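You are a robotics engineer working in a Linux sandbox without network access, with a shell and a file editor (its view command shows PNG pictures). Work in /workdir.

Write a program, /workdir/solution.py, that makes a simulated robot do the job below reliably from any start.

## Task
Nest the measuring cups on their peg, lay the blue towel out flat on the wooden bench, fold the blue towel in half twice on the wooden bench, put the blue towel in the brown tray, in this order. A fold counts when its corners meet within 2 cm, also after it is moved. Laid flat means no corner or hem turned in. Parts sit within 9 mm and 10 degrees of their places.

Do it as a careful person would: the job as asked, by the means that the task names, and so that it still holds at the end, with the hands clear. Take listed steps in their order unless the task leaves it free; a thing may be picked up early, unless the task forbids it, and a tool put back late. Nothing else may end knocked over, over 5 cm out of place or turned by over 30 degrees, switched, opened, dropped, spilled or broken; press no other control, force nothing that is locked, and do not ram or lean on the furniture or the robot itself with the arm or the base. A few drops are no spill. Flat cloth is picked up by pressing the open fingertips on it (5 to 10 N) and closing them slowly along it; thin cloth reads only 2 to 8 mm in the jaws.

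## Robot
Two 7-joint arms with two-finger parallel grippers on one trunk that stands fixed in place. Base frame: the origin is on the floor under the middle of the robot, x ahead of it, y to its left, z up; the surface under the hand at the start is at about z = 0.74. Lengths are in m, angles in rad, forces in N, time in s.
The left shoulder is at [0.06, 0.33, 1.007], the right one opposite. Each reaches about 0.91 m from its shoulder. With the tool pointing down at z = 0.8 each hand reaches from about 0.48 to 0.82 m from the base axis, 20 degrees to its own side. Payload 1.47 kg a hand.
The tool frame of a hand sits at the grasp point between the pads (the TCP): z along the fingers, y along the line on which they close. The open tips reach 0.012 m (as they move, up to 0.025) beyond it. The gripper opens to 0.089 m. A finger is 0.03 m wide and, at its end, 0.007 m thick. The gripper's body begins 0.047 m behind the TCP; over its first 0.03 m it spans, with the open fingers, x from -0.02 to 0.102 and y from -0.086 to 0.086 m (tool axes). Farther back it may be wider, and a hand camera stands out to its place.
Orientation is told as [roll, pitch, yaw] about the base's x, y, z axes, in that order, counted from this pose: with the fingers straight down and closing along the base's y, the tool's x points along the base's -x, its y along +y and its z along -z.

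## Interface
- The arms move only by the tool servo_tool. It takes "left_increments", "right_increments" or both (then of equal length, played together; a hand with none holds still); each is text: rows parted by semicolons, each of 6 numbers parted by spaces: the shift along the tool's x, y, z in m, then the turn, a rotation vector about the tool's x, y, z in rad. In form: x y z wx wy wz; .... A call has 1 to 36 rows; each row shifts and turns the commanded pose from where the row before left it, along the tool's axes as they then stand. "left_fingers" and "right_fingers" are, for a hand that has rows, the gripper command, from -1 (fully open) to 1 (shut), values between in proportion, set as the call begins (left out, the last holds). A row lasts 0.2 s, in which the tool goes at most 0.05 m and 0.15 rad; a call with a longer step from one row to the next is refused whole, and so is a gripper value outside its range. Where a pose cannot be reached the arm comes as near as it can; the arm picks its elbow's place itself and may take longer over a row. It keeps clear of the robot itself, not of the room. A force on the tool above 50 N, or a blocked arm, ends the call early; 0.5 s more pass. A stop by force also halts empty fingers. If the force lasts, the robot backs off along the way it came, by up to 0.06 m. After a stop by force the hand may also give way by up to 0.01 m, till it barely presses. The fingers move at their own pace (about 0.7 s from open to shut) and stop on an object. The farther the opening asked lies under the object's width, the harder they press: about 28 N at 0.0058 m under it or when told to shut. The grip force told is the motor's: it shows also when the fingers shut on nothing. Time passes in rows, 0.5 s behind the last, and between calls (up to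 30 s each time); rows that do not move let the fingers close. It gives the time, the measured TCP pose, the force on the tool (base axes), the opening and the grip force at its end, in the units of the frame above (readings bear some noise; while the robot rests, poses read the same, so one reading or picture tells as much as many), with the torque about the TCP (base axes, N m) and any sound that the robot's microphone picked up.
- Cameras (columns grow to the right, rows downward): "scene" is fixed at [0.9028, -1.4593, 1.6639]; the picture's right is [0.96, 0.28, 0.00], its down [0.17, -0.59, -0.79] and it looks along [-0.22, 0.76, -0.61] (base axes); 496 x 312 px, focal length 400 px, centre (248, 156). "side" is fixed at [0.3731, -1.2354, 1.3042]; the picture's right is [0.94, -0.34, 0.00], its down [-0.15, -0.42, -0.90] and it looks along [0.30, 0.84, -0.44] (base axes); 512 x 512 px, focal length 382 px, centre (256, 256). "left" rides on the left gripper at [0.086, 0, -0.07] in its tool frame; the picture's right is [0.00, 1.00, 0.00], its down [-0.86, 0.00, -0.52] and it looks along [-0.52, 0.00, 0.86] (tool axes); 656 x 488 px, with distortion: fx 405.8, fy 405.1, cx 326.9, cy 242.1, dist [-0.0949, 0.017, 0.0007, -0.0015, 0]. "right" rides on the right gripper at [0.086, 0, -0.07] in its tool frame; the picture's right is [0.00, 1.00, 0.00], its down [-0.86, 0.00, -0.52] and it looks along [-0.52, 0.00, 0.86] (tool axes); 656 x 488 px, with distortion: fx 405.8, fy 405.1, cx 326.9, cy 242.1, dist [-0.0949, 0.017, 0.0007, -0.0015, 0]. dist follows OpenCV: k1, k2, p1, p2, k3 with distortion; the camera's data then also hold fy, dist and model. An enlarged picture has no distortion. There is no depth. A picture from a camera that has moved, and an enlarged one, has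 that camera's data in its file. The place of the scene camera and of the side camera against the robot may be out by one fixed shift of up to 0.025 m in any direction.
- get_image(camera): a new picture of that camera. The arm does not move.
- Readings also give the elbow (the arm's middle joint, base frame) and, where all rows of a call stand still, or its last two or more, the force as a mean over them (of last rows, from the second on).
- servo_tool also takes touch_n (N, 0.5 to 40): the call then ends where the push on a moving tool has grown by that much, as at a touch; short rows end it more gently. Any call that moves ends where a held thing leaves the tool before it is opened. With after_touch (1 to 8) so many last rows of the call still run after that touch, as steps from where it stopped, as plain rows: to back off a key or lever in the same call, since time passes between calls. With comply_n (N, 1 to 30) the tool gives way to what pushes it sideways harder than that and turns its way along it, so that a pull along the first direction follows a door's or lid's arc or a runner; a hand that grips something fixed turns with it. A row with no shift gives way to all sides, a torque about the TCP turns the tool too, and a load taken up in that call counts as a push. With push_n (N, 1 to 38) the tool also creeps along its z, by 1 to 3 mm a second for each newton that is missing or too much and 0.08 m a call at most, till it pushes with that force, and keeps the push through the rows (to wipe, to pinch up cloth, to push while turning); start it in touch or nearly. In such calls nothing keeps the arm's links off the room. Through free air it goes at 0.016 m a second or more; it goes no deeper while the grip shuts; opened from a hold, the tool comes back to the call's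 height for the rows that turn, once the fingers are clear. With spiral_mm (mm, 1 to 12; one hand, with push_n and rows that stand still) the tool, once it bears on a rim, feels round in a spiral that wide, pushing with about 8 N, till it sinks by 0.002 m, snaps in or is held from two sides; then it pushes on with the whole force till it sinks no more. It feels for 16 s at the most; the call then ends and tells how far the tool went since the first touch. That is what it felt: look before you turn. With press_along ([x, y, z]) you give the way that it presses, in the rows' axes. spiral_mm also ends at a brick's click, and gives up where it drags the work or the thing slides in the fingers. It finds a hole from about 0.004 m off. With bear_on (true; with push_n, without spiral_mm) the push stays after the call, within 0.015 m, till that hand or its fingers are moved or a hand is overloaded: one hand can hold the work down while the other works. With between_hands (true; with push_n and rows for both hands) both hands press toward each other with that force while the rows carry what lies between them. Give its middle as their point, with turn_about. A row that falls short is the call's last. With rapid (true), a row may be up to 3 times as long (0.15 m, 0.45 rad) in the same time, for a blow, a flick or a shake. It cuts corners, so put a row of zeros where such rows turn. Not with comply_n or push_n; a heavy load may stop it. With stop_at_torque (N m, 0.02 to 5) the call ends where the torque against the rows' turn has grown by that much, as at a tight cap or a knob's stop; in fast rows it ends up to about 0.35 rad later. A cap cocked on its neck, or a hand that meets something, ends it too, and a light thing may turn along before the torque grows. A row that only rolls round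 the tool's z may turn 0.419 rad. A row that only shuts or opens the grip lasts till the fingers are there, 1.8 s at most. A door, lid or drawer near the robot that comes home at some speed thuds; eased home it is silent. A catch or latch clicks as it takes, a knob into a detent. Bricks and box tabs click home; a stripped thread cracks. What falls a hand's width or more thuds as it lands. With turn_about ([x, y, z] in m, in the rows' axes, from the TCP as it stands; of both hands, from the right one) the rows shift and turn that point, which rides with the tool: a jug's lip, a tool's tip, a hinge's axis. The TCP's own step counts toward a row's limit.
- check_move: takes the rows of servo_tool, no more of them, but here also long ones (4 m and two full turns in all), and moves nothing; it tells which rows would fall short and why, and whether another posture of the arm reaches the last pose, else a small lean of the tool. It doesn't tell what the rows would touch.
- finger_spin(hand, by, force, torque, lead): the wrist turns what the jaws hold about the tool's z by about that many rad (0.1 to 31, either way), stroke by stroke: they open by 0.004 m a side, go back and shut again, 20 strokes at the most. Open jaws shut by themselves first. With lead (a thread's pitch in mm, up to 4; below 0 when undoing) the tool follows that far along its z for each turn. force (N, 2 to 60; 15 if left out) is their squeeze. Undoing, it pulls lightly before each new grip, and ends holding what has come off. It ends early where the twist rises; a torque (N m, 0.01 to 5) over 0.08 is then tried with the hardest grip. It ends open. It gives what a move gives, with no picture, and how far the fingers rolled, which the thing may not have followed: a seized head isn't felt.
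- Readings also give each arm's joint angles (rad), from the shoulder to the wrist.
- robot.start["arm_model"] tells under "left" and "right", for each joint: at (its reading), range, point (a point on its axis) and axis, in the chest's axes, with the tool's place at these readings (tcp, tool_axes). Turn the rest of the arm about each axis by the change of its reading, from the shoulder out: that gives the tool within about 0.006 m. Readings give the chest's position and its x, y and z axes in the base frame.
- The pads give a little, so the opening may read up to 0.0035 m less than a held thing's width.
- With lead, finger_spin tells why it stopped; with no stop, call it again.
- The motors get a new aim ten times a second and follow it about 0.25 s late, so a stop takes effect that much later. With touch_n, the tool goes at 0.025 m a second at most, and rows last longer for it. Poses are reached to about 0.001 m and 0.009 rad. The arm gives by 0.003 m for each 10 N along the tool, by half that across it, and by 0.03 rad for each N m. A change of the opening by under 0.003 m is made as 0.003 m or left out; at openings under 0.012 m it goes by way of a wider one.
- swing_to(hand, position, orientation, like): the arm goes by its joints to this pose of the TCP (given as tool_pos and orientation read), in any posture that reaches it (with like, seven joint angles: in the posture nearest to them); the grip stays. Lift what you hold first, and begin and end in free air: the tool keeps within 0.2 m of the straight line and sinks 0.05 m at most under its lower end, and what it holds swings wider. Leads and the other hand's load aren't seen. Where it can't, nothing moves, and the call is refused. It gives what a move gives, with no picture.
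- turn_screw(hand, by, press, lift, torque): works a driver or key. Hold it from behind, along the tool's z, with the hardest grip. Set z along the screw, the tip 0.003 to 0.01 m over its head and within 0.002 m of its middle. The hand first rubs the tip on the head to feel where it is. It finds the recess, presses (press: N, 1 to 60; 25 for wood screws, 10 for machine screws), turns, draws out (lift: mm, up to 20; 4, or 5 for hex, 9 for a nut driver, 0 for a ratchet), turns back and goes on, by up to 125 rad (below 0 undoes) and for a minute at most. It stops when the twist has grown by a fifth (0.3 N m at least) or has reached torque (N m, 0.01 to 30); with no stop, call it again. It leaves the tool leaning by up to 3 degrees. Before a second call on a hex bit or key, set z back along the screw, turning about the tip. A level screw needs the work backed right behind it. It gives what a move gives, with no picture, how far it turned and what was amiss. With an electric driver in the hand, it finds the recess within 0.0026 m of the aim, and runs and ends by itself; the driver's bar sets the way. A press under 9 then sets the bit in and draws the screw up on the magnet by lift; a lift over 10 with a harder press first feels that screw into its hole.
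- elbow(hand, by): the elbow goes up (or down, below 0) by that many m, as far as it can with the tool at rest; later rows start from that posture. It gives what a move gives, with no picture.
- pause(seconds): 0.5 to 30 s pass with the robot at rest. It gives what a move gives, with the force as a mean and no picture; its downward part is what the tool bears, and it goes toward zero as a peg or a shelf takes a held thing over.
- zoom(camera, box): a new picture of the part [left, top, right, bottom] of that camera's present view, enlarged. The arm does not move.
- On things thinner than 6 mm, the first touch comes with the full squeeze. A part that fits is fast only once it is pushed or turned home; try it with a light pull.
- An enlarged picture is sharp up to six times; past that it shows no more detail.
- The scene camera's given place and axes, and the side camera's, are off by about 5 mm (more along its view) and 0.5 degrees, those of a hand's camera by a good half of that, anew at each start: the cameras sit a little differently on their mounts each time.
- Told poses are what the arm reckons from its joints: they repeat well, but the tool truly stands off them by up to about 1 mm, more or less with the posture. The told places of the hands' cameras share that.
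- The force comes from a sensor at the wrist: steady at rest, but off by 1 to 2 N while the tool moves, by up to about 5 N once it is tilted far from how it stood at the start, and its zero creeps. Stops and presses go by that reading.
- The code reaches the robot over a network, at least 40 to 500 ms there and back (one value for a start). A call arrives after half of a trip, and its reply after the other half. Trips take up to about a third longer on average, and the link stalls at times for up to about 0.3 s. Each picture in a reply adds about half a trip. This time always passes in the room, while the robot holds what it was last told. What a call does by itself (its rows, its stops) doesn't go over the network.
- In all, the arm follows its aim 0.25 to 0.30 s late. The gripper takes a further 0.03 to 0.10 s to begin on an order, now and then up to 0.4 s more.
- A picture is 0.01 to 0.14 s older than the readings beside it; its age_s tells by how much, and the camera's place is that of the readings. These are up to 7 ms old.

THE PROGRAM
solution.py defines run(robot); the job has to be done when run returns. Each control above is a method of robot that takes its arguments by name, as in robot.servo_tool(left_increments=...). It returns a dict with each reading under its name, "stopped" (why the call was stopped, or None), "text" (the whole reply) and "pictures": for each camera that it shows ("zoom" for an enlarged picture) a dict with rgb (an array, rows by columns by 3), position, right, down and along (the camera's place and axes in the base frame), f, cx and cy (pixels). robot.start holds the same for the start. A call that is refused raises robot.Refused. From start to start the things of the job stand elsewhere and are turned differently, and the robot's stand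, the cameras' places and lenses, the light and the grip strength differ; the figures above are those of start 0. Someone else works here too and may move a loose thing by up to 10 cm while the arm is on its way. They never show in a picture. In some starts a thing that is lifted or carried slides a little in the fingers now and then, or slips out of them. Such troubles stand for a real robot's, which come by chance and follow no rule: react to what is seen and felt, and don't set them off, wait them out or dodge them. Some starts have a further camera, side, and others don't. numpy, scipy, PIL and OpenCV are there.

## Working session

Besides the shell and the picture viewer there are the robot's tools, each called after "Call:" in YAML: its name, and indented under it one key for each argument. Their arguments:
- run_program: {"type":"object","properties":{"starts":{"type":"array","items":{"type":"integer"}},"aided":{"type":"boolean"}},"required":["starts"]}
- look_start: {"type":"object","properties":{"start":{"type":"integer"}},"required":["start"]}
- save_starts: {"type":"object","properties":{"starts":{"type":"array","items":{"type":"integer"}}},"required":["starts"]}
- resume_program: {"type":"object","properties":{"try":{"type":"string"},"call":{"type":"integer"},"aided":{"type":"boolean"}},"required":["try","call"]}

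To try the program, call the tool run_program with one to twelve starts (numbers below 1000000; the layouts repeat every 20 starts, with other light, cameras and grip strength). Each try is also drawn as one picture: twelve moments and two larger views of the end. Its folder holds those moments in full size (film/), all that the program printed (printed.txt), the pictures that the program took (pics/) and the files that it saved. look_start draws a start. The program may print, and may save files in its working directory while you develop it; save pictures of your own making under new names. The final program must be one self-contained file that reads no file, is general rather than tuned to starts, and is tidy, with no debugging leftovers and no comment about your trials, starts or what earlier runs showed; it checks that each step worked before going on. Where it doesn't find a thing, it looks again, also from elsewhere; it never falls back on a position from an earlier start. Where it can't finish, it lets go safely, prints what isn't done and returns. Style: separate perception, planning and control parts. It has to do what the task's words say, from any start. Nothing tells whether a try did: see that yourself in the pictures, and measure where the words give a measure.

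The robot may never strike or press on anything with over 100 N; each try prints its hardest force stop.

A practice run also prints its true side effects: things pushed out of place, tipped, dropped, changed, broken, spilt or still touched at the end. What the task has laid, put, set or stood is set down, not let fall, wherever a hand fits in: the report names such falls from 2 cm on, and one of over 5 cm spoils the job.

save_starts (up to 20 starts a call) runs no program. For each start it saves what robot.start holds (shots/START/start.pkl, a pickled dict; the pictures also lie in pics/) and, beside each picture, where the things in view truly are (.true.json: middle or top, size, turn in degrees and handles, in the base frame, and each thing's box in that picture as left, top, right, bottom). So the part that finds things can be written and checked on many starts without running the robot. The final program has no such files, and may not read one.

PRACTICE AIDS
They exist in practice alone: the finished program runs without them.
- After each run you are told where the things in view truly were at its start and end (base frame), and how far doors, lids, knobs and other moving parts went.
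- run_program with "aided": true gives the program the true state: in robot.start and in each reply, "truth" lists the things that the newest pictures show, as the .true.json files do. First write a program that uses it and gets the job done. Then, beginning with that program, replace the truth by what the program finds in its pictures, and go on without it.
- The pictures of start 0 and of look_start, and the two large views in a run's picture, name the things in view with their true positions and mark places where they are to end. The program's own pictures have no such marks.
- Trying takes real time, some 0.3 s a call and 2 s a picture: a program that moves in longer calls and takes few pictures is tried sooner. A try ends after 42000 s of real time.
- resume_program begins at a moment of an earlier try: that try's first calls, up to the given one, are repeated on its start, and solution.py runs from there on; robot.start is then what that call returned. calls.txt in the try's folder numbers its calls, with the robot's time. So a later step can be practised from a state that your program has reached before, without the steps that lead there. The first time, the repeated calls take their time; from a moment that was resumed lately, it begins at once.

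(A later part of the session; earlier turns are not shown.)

```bash
cd /workdir && cat src/70_toweljob*
```

```text
# ----------------------------------------------------------------------------
# Control: handling cloth
# ----------------------------------------------------------------------------
class ClothHands:
    """Looks at the towel, pinches it and carries it; held tells which hand has which pinch."""

    def __init__(self, arms, eyes, scene):
        self.arms, self.eyes, self.scene, self.models = arms, eyes, scene, arms.model
        self.held = {}

    def free(self):
        return [hand for hand in ("right", "left") if hand not in self.held]

    def tips(self, hand):
        return self.arms.pose(hand).apply(SHUT_TIPS)

    def span(self):
        return float(np.linalg.norm(self.tips("left") - self.tips("right")))

    def lift_clear(self, hands):
        lifts = {hand: 0.9 - self.arms.place(hand)[2] for hand in hands if self.arms.place(hand)[2] < 0.89}
        if lifts:
            self.arms.shift({hand: lift * UP for hand, lift in lifts.items()})

    def view(self, target, distance):
        """A view from over a point of the bench, by a hand that is free."""
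        free = self.free()
        self.lift_clear(free)
        goals = {hand: rest_pose(hand) for hand in free}
        goals[free[0]] = overhead(self.models[free[0]], target, distance)
        self.arms.reach(goals, {hand: FULL_OPENING for hand in free})
        view = self.eyes.look(free[0])
        view.hide(self.scene.parts)
        return view

    def look(self, target, distance=0.58):
        """A map of the towel about a point; with empty hands, from a second place too if a part is out of sight."""
        views = [self.view(target, distance)]
        towel = TowelMap(views, self.scene)
        if not self.held and towel.found and len(towel.hidden()) > 60:
            towel = TowelMap(views + [self.view((towel.hidden().mean(0) + towel.middle) / 2, 0.58)], self.scene)
        record(self, towel)  # DBG
        return towel

    def has(self, hand):
        return hand in self.held and self.arms.opening(hand) > 0.0007

    def holds(self):
        return all(self.has(hand) for hand in self.held)

    def hover(self, pinches):
        """Brings the open fingertips low over the cloth; False if the hands do not get there."""
        goals = {**{hand: rest_pose(hand) for hand in self.free()},
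                 **{pinch.hand: pinch.pose.moved(0.11 * UP) for pinch in pinches}}
        return self.arms.reach(goals, {pinch.hand: pinch.opening for pinch in pinches})

    def set_on(self, pinches, push):
        self.arms.follow({pinch.hand: [pinch.pose.moved(0.04 * UP), pinch.pose.moved(0.007 * UP)] for pinch in pinches}, speed=0.12)
        self.arms.grip({pinch.hand: pinch.opening for pinch in pinches}, rows=4, push_n=push)
        self.held.update({pinch.hand: pinch for pinch in pinches})

    def gather(self, pinches):
        """Presses the open fingertips on the cloth and shuts them along it."""
        self.set_on(pinches, 8)
        for opening in ((0.015,), (0.037, 0.028, 0.019, 0.012))[STYLE['two'] - 1]:
            self.arms.grip({pinch.hand: opening for pinch in pinches}, rows=1 + (STYLE['two'] == 1), push_n=8)
        self.arms.grip({pinch.hand: 0.0 for pinch in pinches}, rows=3, push_n=3)

    def pinch(self, pinches):
        """Pinches the cloth with one hand or two; True if every hand has some."""
        if not self.hover(pinches):
            log('  not reached')  # DBG
            return False
        self.gather(pinches)
        self.arms.shift({pinch.hand: 0.012 * UP for pinch in pinches}, speed=0.1)
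        log('  PINCH', {pinch.hand: self.arms.opening(pinch.hand) for pinch in pinches}, [self.arms.state[pinch.hand + '_gripper_force'] for pinch in pinches])  # DBG
        return self.holds()

    def lower(self, height, shift=(0.0, 0.0), **options):
        """Brings the hands that hold down to this height over the bench."""
        return self.arms.shift({hand: at_height(shift, min(BENCH_Z + height - self.tips(hand)[2], 0.0)) for hand in self.held}, **options)

    def let_go(self, opening=0.035):
        """Opens the hands that hold and lifts them; what they hold up is set down first."""
        if self.held:
            if max(self.tips(hand)[2] for hand in self.held) > BENCH_Z + 0.06:
                self.lower(0.11)
                self.lower(0.02, touch_n=4)
            self.arms.grip({hand: opening for hand in self.held})
            self.lift_clear(self.held)
        self.held = {}

    def run_through(self, stations, **options):
        """Carries the cloth through these poses, on past a stop where it slips from a hand; True if they get there."""
        def distance(station):
            return max(self.arms.pose(hand).distance_to(pose) for hand, pose in station.items())

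        for _ in range(3):
            self.arms.follow({hand: [station[hand] for station in stations] for hand in stations[0]}, **options)
            if "left the tool" not in (self.arms.state["stopped"] or ""):
                break
            stations = stations[stations.index(min(stations, key=distance)) + 1:] or stations[-1:]
        return distance(stations[-1]) < 0.04

    def stretch(self, longest):
        """Draws the towel taut between the hands; gives the span."""
        apart = unit(self.tips("left") - self.tips("right"))
        self.arms.shift({hand: SIDE[hand] * apart * (longest - self.span()) / 2 for hand in HANDS}, speed=0.025, touch_n=3)
        log('  SPAN', round(self.span(), 3), 'of', round(longest, 3), self.arms.force('left'), self.arms.force('right'))  # DBG
        self.arms.robot.towel()  # DBG
        return self.span()


# ----------------------------------------------------------------------------
# Control: laying the towel flat
# ----------------------------------------------------------------------------
class Spreading:
    """Lifts the towel by two spots of an edge and lays it down the lane; each go shows more, the last a whole hem."""

    def __init__(self, hands):
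        self.hands, self.arms, self.scene, self.models = hands, hands.arms, hands.scene, hands.models
        self.missed = []  # the spots at which pinches have got nothing since the towel was last laid
        self.hems = []  # the hems that are still to be smoothed: True for the far one
        self.goes = 0  # how often it has been laid down by a hem

    def step(self, towel):
        """One go at the towel."""
        if self.hems and (Quad(towel).has_far_hem() if self.hems[0] else Quad(towel).is_open()):
            return self.smooth(towel, self.hems.pop(0))
        self.hems = []
        t = time.time()  # DBG
        plan = len(self.missed) < 6 and plan_spread(self.models, self.scene, towel, self.missed, self.goes % 2 == 1)
        tell_plan(self, towel, plan, time.time() - t)  # DBG
        if plan:
            self.spread(*plan)
        else:
            self.trail(towel)
        self.hands.let_go()

    def take(self, pinches):
        """Pinches the cloth and notes where that fails."""
        taken = self.hands.pinch(pinches)
        self.missed = [] if taken else self.missed + [pinch.hold.spot for pinch in pinches if not self.hands.has(pinch.hand)]
        return taken

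    def trail(self, towel):
        """Hangs the towel from one hand and draws it out in the lane."""
        holds = [ClothHold(point + (FLAP + PINCH / 2) * way, normal(way), way) for point, way in towel.tips]
        holds += [ClothHold(towel.middle, normal(way), way) for way in np.eye(2)]
        holds.sort(key=lambda hold: sum(np.linalg.norm(hold.spot - spot) < 0.025 for spot in self.missed))
        pinch = next((pinch for hold in holds for hand in (HANDS if hold.spot[1] > -0.05 else HANDS[::-1])
                      for pinch in pinches(self.models[hand], hand, self.scene, hold)), None)
        log('ACTION trail', pinch and truth_of(self.hands, pinch.hold.spot))  # DBG
        if pinch and self.take([pinch]):
            way = [{pinch.hand: holding_pose(self.models[pinch.hand], *point, (0.0, -SIDE[pinch.hand]))}
                   for point in plan_trail(self.scene)]
            self.arms.shift({pinch.hand: 0.2 * UP})
            self.arms.travel(way[0])
            self.arms.pause(1.0)
            self.hands.run_through(way[1:], speed=0.2)

    def spread(self, pair, lift):
        """Hangs the towel from two pinches and lays it down."""
        hands, inset = self.hands, FLAP + PINCH / 2
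        if not (self.take(pair) and hands.run_through(lift)):
            return
        span = hands.stretch(TOWEL_WIDTH - 2 * INSET * is_hem(pair)) - 0.002 if hands.holds() else hands.span()
        bed = plan_bed(self.scene, pair, span)
        body, depth = trails_away(pair) * bed.axes[0], bed.size[0]
        if is_hem(pair) and hands.holds():
            way = plan_laying(self.models, pair, span, bed, bed.middle + 0.21 * body, self.scene.over_gap, -0.5 * body)
            self.hems, self.goes = [True, False] * hands.run_through(way, speed=0.2), self.goes + 1
            self.arms.robot.towel()  # DBG
        elif hands.run_through(plan_laying(self.models, pair, span, bed, bed.middle + (depth / 2 + 0.03) * body,
                                           bed.middle - (depth / 2 - inset) * body), speed=0.2):
            hands.lower(0.004, (FLAP + 0.006) * body, speed=0.06)
            self.arms.grip({hand: 0.0 for hand in HANDS}, rows=2, push_n=6)
            self.arms.shift({hand: at_height(-(FLAP + 0.012) * body, 0.0) for hand in HANDS}, speed=0.06, push_n=6)

    def smooth(self, towel, far):
        """Strokes both corners of a hem flat and draws them into place under the fingertips."""
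        arms, shut = self.arms, {hand: 0.0 for hand in HANDS}
        moves = plan_smoothing(self.models, self.scene, towel, far)
        log('ACTION smooth', 'far' if far else 'near', [np.round(m[2][:2] * 1000) for m in moves.values()])  # DBG
        if arms.reach({hand: pose.moved(0.09 * UP - 0.035 * out) for hand, (pose, out, _) in moves.items()}, shut):
            arms.follow({hand: [pose.moved(0.03 * UP - 0.035 * out), pose.moved(0.007 * UP - 0.035 * out), pose.moved(0.007 * UP)]
                         for hand, (pose, out, _) in moves.items()}, speed=0.1)
            arms.grip(shut, rows=5, push_n=5)
            arms.shift({hand: shift for hand, (_, _, shift) in moves.items()}, speed=0.05, push_n=5)
        self.hands.lift_clear(HANDS)


# ----------------------------------------------------------------------------
# Control: folding the towel and putting it away
# ----------------------------------------------------------------------------
class Folding:
    """Folds the towel by lifting it along its middle and laying it down doubled; then draws it into the tray."""

    def __init__(self, hands):
        self.hands, self.arms, self.scene, self.models = hands, hands.arms, hands.scene, hands.models

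    @staticmethod
    def pair(ends, insets, sides):
        """Pinches at both ends of a line, the left hand's first."""
        line = unit(ends[1] - ends[0])
        return [Pinch(hand, ClothHold(end + SIDE[hand] * inset * line, SIDE[hand] * line, normal(line)), side)
                for hand, end, inset, side in zip(HANDS, ends, insets, sides)]

    def first(self, quad):
        log('ACTION fold1')  # DBG
        pair = self.pair(quad.middles[[0, 2]], (0.02, 0.02), (1, 1))
        if self.hands.pinch(pair):
            self.lay(pair, TOWEL_LENGTH / 2, 0.055)
        self.hands.let_go()
        return self.scene.in_lane(0.055 + TOWEL_LENGTH / 4)

    def second(self, quad):
        """The fold is lifted first, which raises a ridge in both layers for the pinch at the open side."""
        hands, arms = self.hands, self.arms
        log('ACTION fold2', STYLE)  # DBG
        closed, opened = pair = self.pair(quad.middles[[3, 1]], (0.02, 0.035), (-1, 1))
        if hands.hover(pair):
            arms.follow({pinch.hand: [pinch.pose.moved(0.04 * UP)] for pinch in pair}, speed=0.12)
            hands.gather([closed])
            rise = STYLE['tent']
            arms.shift({closed.hand: at_height(closed.hold.along * rise ** 2 / 0.36, rise)}, speed=0.1)
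            shot(hands, 'tent', ['right'])  # DBG
            hands.gather([opened])
            log('  PINCH', {h: arms.opening(h) for h in HANDS}, [arms.state[h + '_gripper_force'] for h in HANDS]); shot(hands, 'both', ['right'])  # DBG
            if hands.holds():
                self.lay(pair, TOWEL_WIDTH / 2, 0.14)
        hands.let_go()
        return self.scene.in_lane(0.14 + TOWEL_WIDTH / 4)

    def lay(self, pair, length, tail):
        """Lifts the pinched towel and lays it down doubled, so long, with its ends so far from the bench's edge."""
        hands, way = self.hands, self.scene.bed.axes[0]
        drop, span = length - PINCH / 2, hands.span() - 0.003
        middle, across = (pair[0].hold.spot + pair[1].hold.spot) / 2, heading(pair[1].hold.along)
        stations = plan_doubling(self.models, self.scene, pair, span, drop, tail + drop)
        lift = [station(self.models, pair, middle, height, span, across) for height in (0.09, drop + 0.04)]
        halfway = station(self.models, pair, (middle + self.scene.over_gap) / 2, drop + 0.04, span, (across + np.pi / 2) / 2, -0.2 * way)
        if hands.run_through(lift + [halfway] + stations[:1], speed=0.12):
            self.arms.pause(1.0)
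            peek(hands, 'hang')  # DBG
            hands.run_through(stations[1:2], speed=0.1); peek(hands, 'dip')  # DBG
            hands.run_through(stations[2:], speed=0.1)
            peek(hands, 'laid')  # DBG
            self.arms.grip({hand: 0.04 for hand in HANDS})
            self.arms.shift({hand: at_height(0.035 * way, 0.01) for hand in HANDS}, speed=0.08)
        hands.let_go(0.04)

    def put_away(self, quad):
        """Scoops up the middle of the last fold and draws the towel after it."""
        hands, arms, tray = self.hands, self.arms, self.scene.tray
        edge = unit(quad.corners[0] - quad.corners[3])
        way = -normal(edge)
        spot = quad.middles[3] - 0.0075 * way
        pinch = Pinch("right", ClothHold(spot, edge, -way), 1, 0.045, -STYLE['scoop'] * way, 0.0)
        log('ACTION carry', spot, way)  # DBG
        if hands.hover([pinch]):
            hands.set_on([pinch], 5)
            for opening in (0.03, 0.016, 0.0):
                shift = pinch.pose.axes[:, 1] * np.sign(-pinch.pose.axes[:2, 1] @ way) * (arms.opening("right") - opening) / 2
                arms.follow({"right": [arms.aim["right"].moved(shift * [1, 1, 0])] * (1 if opening else 3)}, openings={"right": opening}, push_n=5)
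            arms.shift({"right": 0.02 * UP}, speed=0.1)
            log('  PINCH', arms.opening('right'))  # DBG
            shot(hands, 'scooped', ['right'])  # DBG
            if arms.opening("right") > 0.0015:
                path = plan_drag(hands.tips("right")[:2], way, tray)
                hands.run_through([{"right": pinch.carried(self.models["right"], xy, height, angle + np.pi / 2, -0.3 * direction(angle))}
                                   for xy, height, angle in path], speed=0.08)
                peek(hands, 'dragged')  # DBG
                arms.grip({"right": 0.03})
                arms.shift({"right": at_height(-0.012 * tray.axes[1], 0.015)}, speed=0.08)
        hands.let_go(0.03)
        return tray.middle


class TowelJob:
    """Looks at the towel and takes the next step; where a step has gone wrong it begins anew with laying it flat."""

    def __init__(self, hands):
        self.hands, self.scene = hands, hands.scene
        self.spreading, self.folding = Spreading(hands), Folding(hands)

    def find(self, target, distance):
        """A map of the towel, which is sought about this point first; None if it is nowhere on the bench."""
        for place in [target, self.scene.bed.middle, self.scene.tray.middle, (0.7, self.scene.lane), (0.35, self.scene.lane)]:
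            towel = self.hands.look(np.asarray(place), distance)
            if towel.found:
                return towel
            distance = 0.58
        return None
```

```bash
cd /workdir && cat src/00_head.py src/40_plan.py src/50_control.py src/90_run.py
```

```text
"""Nest the measuring cups, lay the towel flat, fold it twice and put it in the tray."""
from functools import cached_property, lru_cache
from itertools import combinations, product

import cv2
import numpy as np
from scipy.spatial.transform import Rotation

HANDS = ("left", "right")
SIDE = {"left": 1.0, "right": -1.0}
OTHER = {"left": "right", "right": "left"}
UP = np.array([0.0, 0.0, 1.0])
BENCH_Z = 0.74

# ----------------------------------------------------------------------------
# Geometry
# ----------------------------------------------------------------------------
FINGERS_DOWN = np.diag([-1.0, 1.0, -1.0])


def unit(v):
    v = np.asarray(v, float)
    return v / max(np.linalg.norm(v), 1e-12)


def wrap(angle):
    return (angle + np.pi) % (2 * np.pi) - np.pi


def heading(v):
    return float(np.arctan2(v[1], v[0]))


def direction(angle):
    return np.array([np.cos(angle), np.sin(angle)])


def normal(v):
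    """The plane vector turned a quarter turn counterclockwise."""
    return np.array([-v[1], v[0]])


def at_height(xy, z):
    return np.array([xy[0], xy[1], z])


def turn(vector):
    return cv2.Rodrigues(np.asarray(vector, float))[0]


def turn_vector(matrix):
    return Rotation.from_matrix(matrix).as_rotvec()


def tool_axes(yaw, lean=(0.0, 0.0)):
    """Fingers down at this yaw, then swung toward the plane vector lean by its length (rad)."""
    return turn([lean[1], -lean[0], 0.0]) @ turn([0.0, 0.0, yaw]) @ FINGERS_DOWN


class Pose:
    """A place and axes (the columns of a rotation); a * b is b, given in the frame a."""

    def __init__(self, place=(0.0, 0.0, 0.0), axes=np.eye(3)):
        self.place, self.axes = np.array(place, float), np.array(axes, float)

    def __mul__(self, other):
        return Pose(self.apply(other.place), self.axes @ other.axes)

    def apply(self, points):
        return np.asarray(points) @ self.axes.T + self.place

    def inverse(self):
        return Pose(-self.place @ self.axes, self.axes.T)

    def moved(self, shift, twist=(0.0, 0.0, 0.0)):
        """Shifted and turned along the axes of the frame it is given in."""
        return Pose(self.place + shift, turn(twist) @ self.axes)

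    def offset_from(self, other):
        """The shift and twist by which the other pose is moved onto this one."""
        return np.r_[self.place - other.place, turn_vector(self.axes @ other.axes.T)]

    def toward(self, other, share):
        return self.moved(*(share * other.offset_from(self)).reshape(2, 3))

    def angle_to(self, other):
        return float(np.linalg.norm(turn_vector(self.axes.T @ other.axes)))

    def distance_to(self, other):
        return float(np.linalg.norm(self.place - other.place))


def circle(radius, z, x=0.0, count=64):
    angles = np.arange(count) * 2 * np.pi / count
    return np.c_[x + radius * np.cos(angles), radius * np.sin(angles), np.full(count, z)]


def box(xs, ys, zs):
    return np.array([[x, y, z] for x in xs for y in ys for z in zs], float)


# ----------------------------------------------------------------------------
# The hand, in its tool frame
# ----------------------------------------------------------------------------
FULL_OPENING = 0.0888
ARM_RADIUS = 0.06
BALL = np.r_[circle(1.08, 0.0, count=8), circle(0.76, 0.76, count=8), circle(0.76, -0.76, count=8), [UP, -UP]]
HAND_BALLS = np.array([[0.086, 0, -0.07, 0.032]] + [[0, side * 0.03, z, radius] for side in (1, -1) for z, radius in
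                                                    ((-0.015, 0.03), (-0.075, 0.042), (-0.125, 0.042))])
CAMERA = Pose([0.0863, 0.0, -0.0704], turn([0, -0.5434, 0]) @ turn([0, 0, np.pi / 2]))


def tip_reach(opening):
    """How far the fingertips stand beyond the TCP; they swing on links as they close."""
    return float(np.interp(opening, [0.0, 0.02, 0.05, 0.07, FULL_OPENING], [0.0275, 0.027, 0.024, 0.0195, 0.0125]))


def finger_parts(opening):
    """The two fingers with their links, each as the corner points of a convex body."""
    tip, pad = tip_reach(opening), opening / 2
    finger = np.r_[box((-0.016, 0.016), (pad, pad + 0.009), (tip + 0.001,)),
                   box((-0.017, 0.017), (pad, pad + 0.013), (tip - 0.04,))]
    link = box((-0.019, 0.019), (pad - 0.002, pad + 0.035), (tip - 0.038, tip - 0.075))
    return [part * [1, side, 1] for part in (finger, link) for side in (1, -1)]


def hand_parts(opening):
    """The fingers, the gripper's body and the camera with its stalk."""
    return finger_parts(opening) + [box((-0.04, 0.04), (-0.066, 0.066), (-0.06, -0.15)),
                                    np.r_[box((0.066, 0.106), (-0.022, 0.022), (-0.052, -0.088)),
                                          box((0.03,), (-0.01, 0.01), (-0.115, -0.13))]]


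# ----------------------------------------------------------------------------
# Planning: reach
# ----------------------------------------------------------------------------
class Kinematics:
    """Forward and inverse kinematics of one arm, from the model that the robot tells."""

    def __init__(self, start, hand):
        model = start["arm_model"][hand]
        chest = np.array(start["chest position"])
        self.side = SIDE[hand]
        self.zero = np.array(model["at"])
        self.limits = np.array(model["range"])
        self.points = np.array(model["point"]) + chest
        self.axes = np.array([unit(a) for a in model["axis"]])
        self.tool = Pose(np.array(model["tcp"]) + chest, np.array(model["tool_axes"]).T)
        self.shoulder = self.points[0]

    def forward(self, joints):
        """The tool's pose, and each joint's place and axis."""
        rot, shift, points, axes = np.eye(3), np.zeros(3), [], []
        for point, axis, angle in zip(self.points, self.axes, joints - self.zero):
            points.append(rot @ point + shift)
            axes.append(rot @ axis)
            step = turn(axis * angle)
            shift = shift + rot @ (point - step @ point)
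            rot = rot @ step
        return Pose(shift, rot) * self.tool, np.array(points), np.array(axes)

    def balls(self, joints):
        """The middles of a chain of balls that stands for the arm, from the shoulder to the flange."""
        tool, points, _ = self.forward(joints)
        chain = [points[0], points[2], points[3], points[4], points[6] - 0.09 * tool.axes[:, 2], points[6]]
        return np.concatenate([np.linspace(a, b, int(np.linalg.norm(b - a) / 0.05) + 2)[1:]
                               for a, b in zip(chain[:-1], chain[1:])])

    def solve(self, pose, seed):
        joints = np.array(seed, float)
        for _ in range(30):
            tool, points, joint_axes = self.forward(joints)
            error = pose.offset_from(tool) * [1, 1, 1, 0.3, 0.3, 0.3]
            if np.linalg.norm(error) < 5e-4:
                return joints
            jacobian = np.r_[np.cross(joint_axes, tool.place - points).T, 0.3 * joint_axes.T]
            step = jacobian.T @ np.linalg.solve(jacobian @ jacobian.T + 1e-4 * np.eye(6), error)
            joints = joints + step * min(1.0, 0.4 / np.abs(step).max())
            joints[:6] = np.clip(joints[:6], self.limits[:6, 0] + 0.05, self.limits[:6, 1] - 0.05)
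        return None

    def azimuth(self, place):
        return heading(place[:2] - self.shoulder[:2])

    def posture(self, pose):
        """Joint angles with the elbow up and the last joint unwound, or None out of reach."""
        seed = np.array([-self.side * self.azimuth(pose.apply([0, 0, -0.25])), 0.2, 0.0, 1.8, 0.0, 1.2, 0.0])
        seed[6] = -self.side * heading(self.forward(seed)[0].axes.T @ pose.axes[:, 0])
        joints = self.solve(pose, seed)
        if joints is not None:
            joints[6] = wrap(joints[6])
        return joints

    def strain(self, pose, wrist=True):
        """How awkward a pose is for the elbow and the wrist: under 1 is well in reach, infinite is out of it."""
        joints = self.posture(pose)
        if joints is None:
            return np.inf
        return max(wrist * abs(joints[6]) / 2.75, (1.5 - joints[3]) / 0.85, (joints[3] - 1.5) / 1.54)

    def is_twisted(self, joints):
        """Whether the arm has wound itself far from its natural posture."""
        return abs(joints[2]) > 1.2 and abs(joints[1]) > 0.25 or abs(joints[0]) > 2.2

    def route(self, joints, start, goal):
        """Poses along the straight way to a goal, turning the way that keeps the wrist off its stop."""
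        def along(share):
            return Pose(start.place + share * (goal.place - start.place),
                        turn(share * swing) @ start.axes @ turn([0, 0, share * roll]))

        cross = np.cross(start.axes[:, 2], goal.axes[:, 2])
        swing = unit(cross) * np.arctan2(np.linalg.norm(cross), start.axes[:, 2] @ goal.axes[:, 2])
        roll = heading((turn(swing) @ start.axes).T @ goal.axes[:, 0])
        wrist = joints[6]
        for natural in filter(lambda found: found is not None, (self.posture(along(share)) for share in np.linspace(0, 1, 5))):
            wrist += wrap(natural[6] - wrist)
        roll -= self.side * (wrap(wrist) - wrist)
        return [along(share) for share in np.linspace(0, 1, 7)[1:]]


def viewpoint(axes, target, distance):
    """The pose with these axes from which the hand's camera sees a target clear above the fingers."""
    return Pose(target - distance * axes @ CAMERA.axes @ unit([0, -0.17, 1]) - axes @ CAMERA.place, axes)


def plan_view(model, target, distance, around=0.0, lean=0.0):
    """A viewpoint with the camera turned so far around from the far side, leaning outward as reach demands."""
    azimuth = model.azimuth(target)
    for tried in np.arange(lean, 1.25, 0.1):
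        pose = viewpoint(tool_axes(azimuth + np.pi + around, tried * direction(azimuth)), target, distance)
        if model.strain(pose) < 0.95:
            return pose
    return viewpoint(tool_axes(azimuth + np.pi, 0.4 * direction(azimuth)), target, distance)


def rest_pose(hand):
    return Pose([0.36, 0.40 * SIDE[hand], 1.08], tool_axes(np.pi))


def clearance(models, poses):
    """The gap between the two arms with their hands at these poses."""
    def balls(hand):
        joints = models[hand].posture(poses[hand])
        arm = models[hand].balls(joints) if joints is not None else np.zeros((0, 3))
        return np.r_[np.c_[arm, np.full(len(arm), 0.05)], np.c_[poses[hand].apply(HAND_BALLS[:, :3]), HAND_BALLS[:, 3]]]

    left, right = balls("left")[:, None], balls("right")[None]
    return (np.linalg.norm((left - right)[..., :3], axis=-1) - left[..., 3] - right[..., 3]).min()


def plan_turns(models, joints, now, goals):
    """Steps that take the hands to their goals clear of each other: together, in turn, or by way of their rest."""
    def least_gap(steps):
        poses, gaps = dict(now), [0.04]
        for step in steps:
            for stage in zip(*(models[hand].route(joints[hand], poses[hand], goal) for hand, goal in step.items())):
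                poses.update(zip(step, stage))
                gaps.append(clearance(models, poses))
        return min(gaps)

    in_turn = [{hand: goal} for hand, goal in goals.items()]
    best = (-np.inf, None)
    for steps in ([goals], in_turn, in_turn[::-1], [{hand: rest_pose(hand) for hand in goals}, goals]):
        gap = least_gap(steps)
        if gap > best[0] + 0.005:
            best = gap, steps
        if gap > 0.03:
            break
    return best[1]


# ----------------------------------------------------------------------------
# Control: arms and cameras
# ----------------------------------------------------------------------------
class Arms:
    """Moves the hands along paths given in the base frame.

    Rows count from the commanded pose, which is not told; aim is its estimate from the rows sent and the poses read.
    """

    ROW_SHIFT, ROW_TURN, ROWS = 0.048, 0.145, 36

    def __init__(self, robot):
        self.robot = robot
        self.state = robot.start
        self.model = {hand: Kinematics(robot.start, hand) for hand in HANDS}
        self.aim = {hand: self.pose(hand) for hand in HANDS}

    def pose(self, hand):
        axes = Rotation.from_euler("xyz", self.state[hand + "_orientation"]).as_matrix() @ FINGERS_DOWN
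        return Pose(self.state[hand + "_tool_pos"], axes)

    def place(self, hand):
        return np.array(self.state[hand + "_tool_pos"])

    def joints(self, hand):
        return np.array(self.state[hand + "_joint angles"])

    def force(self, hand):
        return np.array(self.state[hand + "_contact_force"])

    def opening(self, hand):
        return self.state[hand + "_opening"]

    def is_at(self, hand, pose):
        return self.pose(hand).distance_to(pose) < 0.006 and self.pose(hand).angle_to(pose) < 0.035

    def _servo(self, rows, openings, options):
        arguments = dict(options)
        for hand, hand_rows in rows.items():
            arguments[hand + "_increments"] = "; ".join(" ".join(f"{v:.6f}" for v in row) for row in hand_rows)
            if hand in openings:
                arguments[hand + "_fingers"] = float(np.clip(1 - 2 * openings[hand] / FULL_OPENING, -1, 1))
        self.state = self.robot.servo_tool(**arguments)
        for hand, hand_rows in rows.items():
            for row in hand_rows:
                self.aim[hand] = self.aim[hand] * Pose(row[:3], turn(row[3:]))
            diverted = self.state["stopped"] or "push_n" in options or hand + " hand out of reach" in self.state["text"]
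            on_course = not diverted and self.is_at(hand, self.aim[hand])
            self.aim[hand] = self.aim[hand].toward(self.pose(hand), 0.6 if on_course else 1.0)
        return not self.state["stopped"]

    def follow(self, paths, speed=0.24, openings=None, **options):
        """Runs the hands together through their lists of poses; False if the robot stopped early."""
        poses = {hand: self.aim[hand] for hand in paths}
        rows = {hand: [] for hand in paths}
        row_shift, row_turn = min(0.2 * speed, self.ROW_SHIFT), min(0.03 + speed, self.ROW_TURN)
        for goals in zip(*paths.values()):
            legs = {hand: (goal.place - poses[hand].place, turn_vector(poses[hand].axes.T @ goal.axes))
                    for hand, goal in zip(paths, goals)}
            count = max(max(np.linalg.norm(shift) / row_shift, np.linalg.norm(twist) / row_turn)
                        for shift, twist in legs.values())
            count = max(1, int(np.ceil(count - 1e-6)))
            for (hand, (shift, twist)), goal in zip(legs.items(), goals):
                for k in range(count):
                    axes = poses[hand].axes @ turn(twist * k / count)
                    rows[hand].append(np.r_[axes.T @ shift, twist] / count)
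                poses[hand] = goal
        total = len(next(iter(rows.values())))
        return all(self._servo({hand: r[first:first + self.ROWS] for hand, r in rows.items()}, openings or {}, options)
                   for first in range(0, total, self.ROWS))

    def move(self, hand, pose, opening=None, **options):
        """A straight move of one hand."""
        return self.follow({hand: [pose]}, openings=None if opening is None else {hand: opening}, **options)

    def shift(self, shifts, **options):
        """Shifts each hand by its vector, keeping its axes."""
        return self.follow({hand: [self.aim[hand].moved(by)] for hand, by in shifts.items()}, **options)

    def grip(self, openings, rows=1, **options):
        """Sets the fingers while the hands stand still."""
        return self._servo({hand: [np.zeros(6)] * rows for hand in openings}, openings, options)

    def pause(self, seconds):
        self.state = self.robot.pause(seconds=seconds)

    def travel(self, goals, openings=None, speed=0.24):
        """Takes the hands through free air to their poses; True if all arrive."""
        paths = {hand: self.model[hand].route(self.joints(hand), self.aim[hand], goal) for hand, goal in goals.items()}
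        self.follow(paths, speed=speed, openings=openings)
        return all(self.is_at(hand, goal) for hand, goal in goals.items())

    def untwist(self, hand):
        """Lifts an empty hand well clear and lets the arm swing back into its natural posture."""
        model = self.model[hand]
        azimuth = SIDE[hand] * max(SIDE[hand] * model.azimuth(self.place(hand)), 0.0)
        pose = Pose(at_height(model.shoulder[:2] + 0.45 * direction(azimuth), 1.05), tool_axes(azimuth + np.pi))
        self.shift({hand: max(0.97 - self.place(hand)[2], 0.0) * UP})
        try:
            self.state = self.robot.swing_to(hand=hand, position=pose.place.tolist(), like=model.posture(pose).tolist(),
                                             orientation=[0.0, 0.0, float(wrap(azimuth + np.pi))])
        except self.robot.Refused:
            return
        self.aim[hand] = self.pose(hand)

    def reach(self, goals, openings=None):
        """Takes empty hands through free air to their poses, untwisting an arm where that is needed."""
        for again in (False, True):
            for hand, goal in goals.items():
                if not self.is_at(hand, goal) and (again or self.model[hand].is_twisted(self.joints(hand))):
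                    self.untwist(hand)
            steps = plan_turns(self.model, {hand: self.joints(hand) for hand in HANDS}, self.aim, goals)
            if all(self.travel(step, openings) for step in steps):
                return True
        return False


class Eyes:
    """Takes pictures with the hands' cameras and keeps what is known about each camera."""

    def __init__(self, arms):
        self.arms, self.mounts, self.wood = arms, {}, {}
        self.tool_in_camera = {hand: told_pose(arms.state["pictures"][hand]).inverse() * arms.pose(hand) for hand in HANDS}

    def shoot(self, hand):
        """A raw picture, with the hand's pose and the parts of the robot that may show in it."""
        picture = self.arms.robot.get_image(camera=hand)["pictures"][hand]
        tool, other = told_pose(picture) * self.tool_in_camera[hand], OTHER[hand]
        hiding = [tool.apply(part) for part in finger_parts(self.arms.opening(hand))]
        hiding += [self.arms.pose(other).apply(part) for part in hand_parts(self.arms.opening(other))]
        balls = self.arms.model[other].balls(self.arms.joints(other))
        hiding += [ball + ARM_RADIUS * BALL for ball in balls]
        ahead = [part for part in hiding if ((part - picture["position"]) @ picture["along"]).min() > 0.01]
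        return picture, tool, ahead

    def calibrate(self, hand, shots):
        """Finds a camera's mount and colour cast from shots with open fingers; gives their views."""
        self.mounts[hand] = Mount([shot[0] for shot in shots], [shot[1] for shot in shots])
        self.wood[hand] = np.median([View(picture, hiding=hiding).wood for picture, _, hiding in shots], 0)
        return [self.view(hand, shot) for shot in shots]

    def view(self, hand, shot):
        view = View(shot[0], self.mounts[hand].pose, self.wood[hand], shot[2])
        view.tool = shot[1]
        return view

    def look(self, hand):
        return self.view(hand, self.shoot(hand))


# ----------------------------------------------------------------------------
# The job
# ----------------------------------------------------------------------------
def survey(arms, eyes):
    """Each hand looks over its half of the bench from three sides, which also calibrates its camera."""
    shots = {hand: [eyes.shoot(hand)] for hand in HANDS}
    for around, lean in ((-1.6, 0.0), (0.0, 0.37), (1.6, 0.0)):
        arms.travel({hand: plan_view(arms.model[hand], np.array([0.53, 0.32 * SIDE[hand], BENCH_Z + 0.03]), 0.5,
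                                     around * SIDE[hand], lean) for hand in HANDS})
        for hand in HANDS:
            shots[hand].append(eyes.shoot(hand))
    return {hand: eyes.calibrate(hand, shots[hand])[1:] for hand in HANDS}
```

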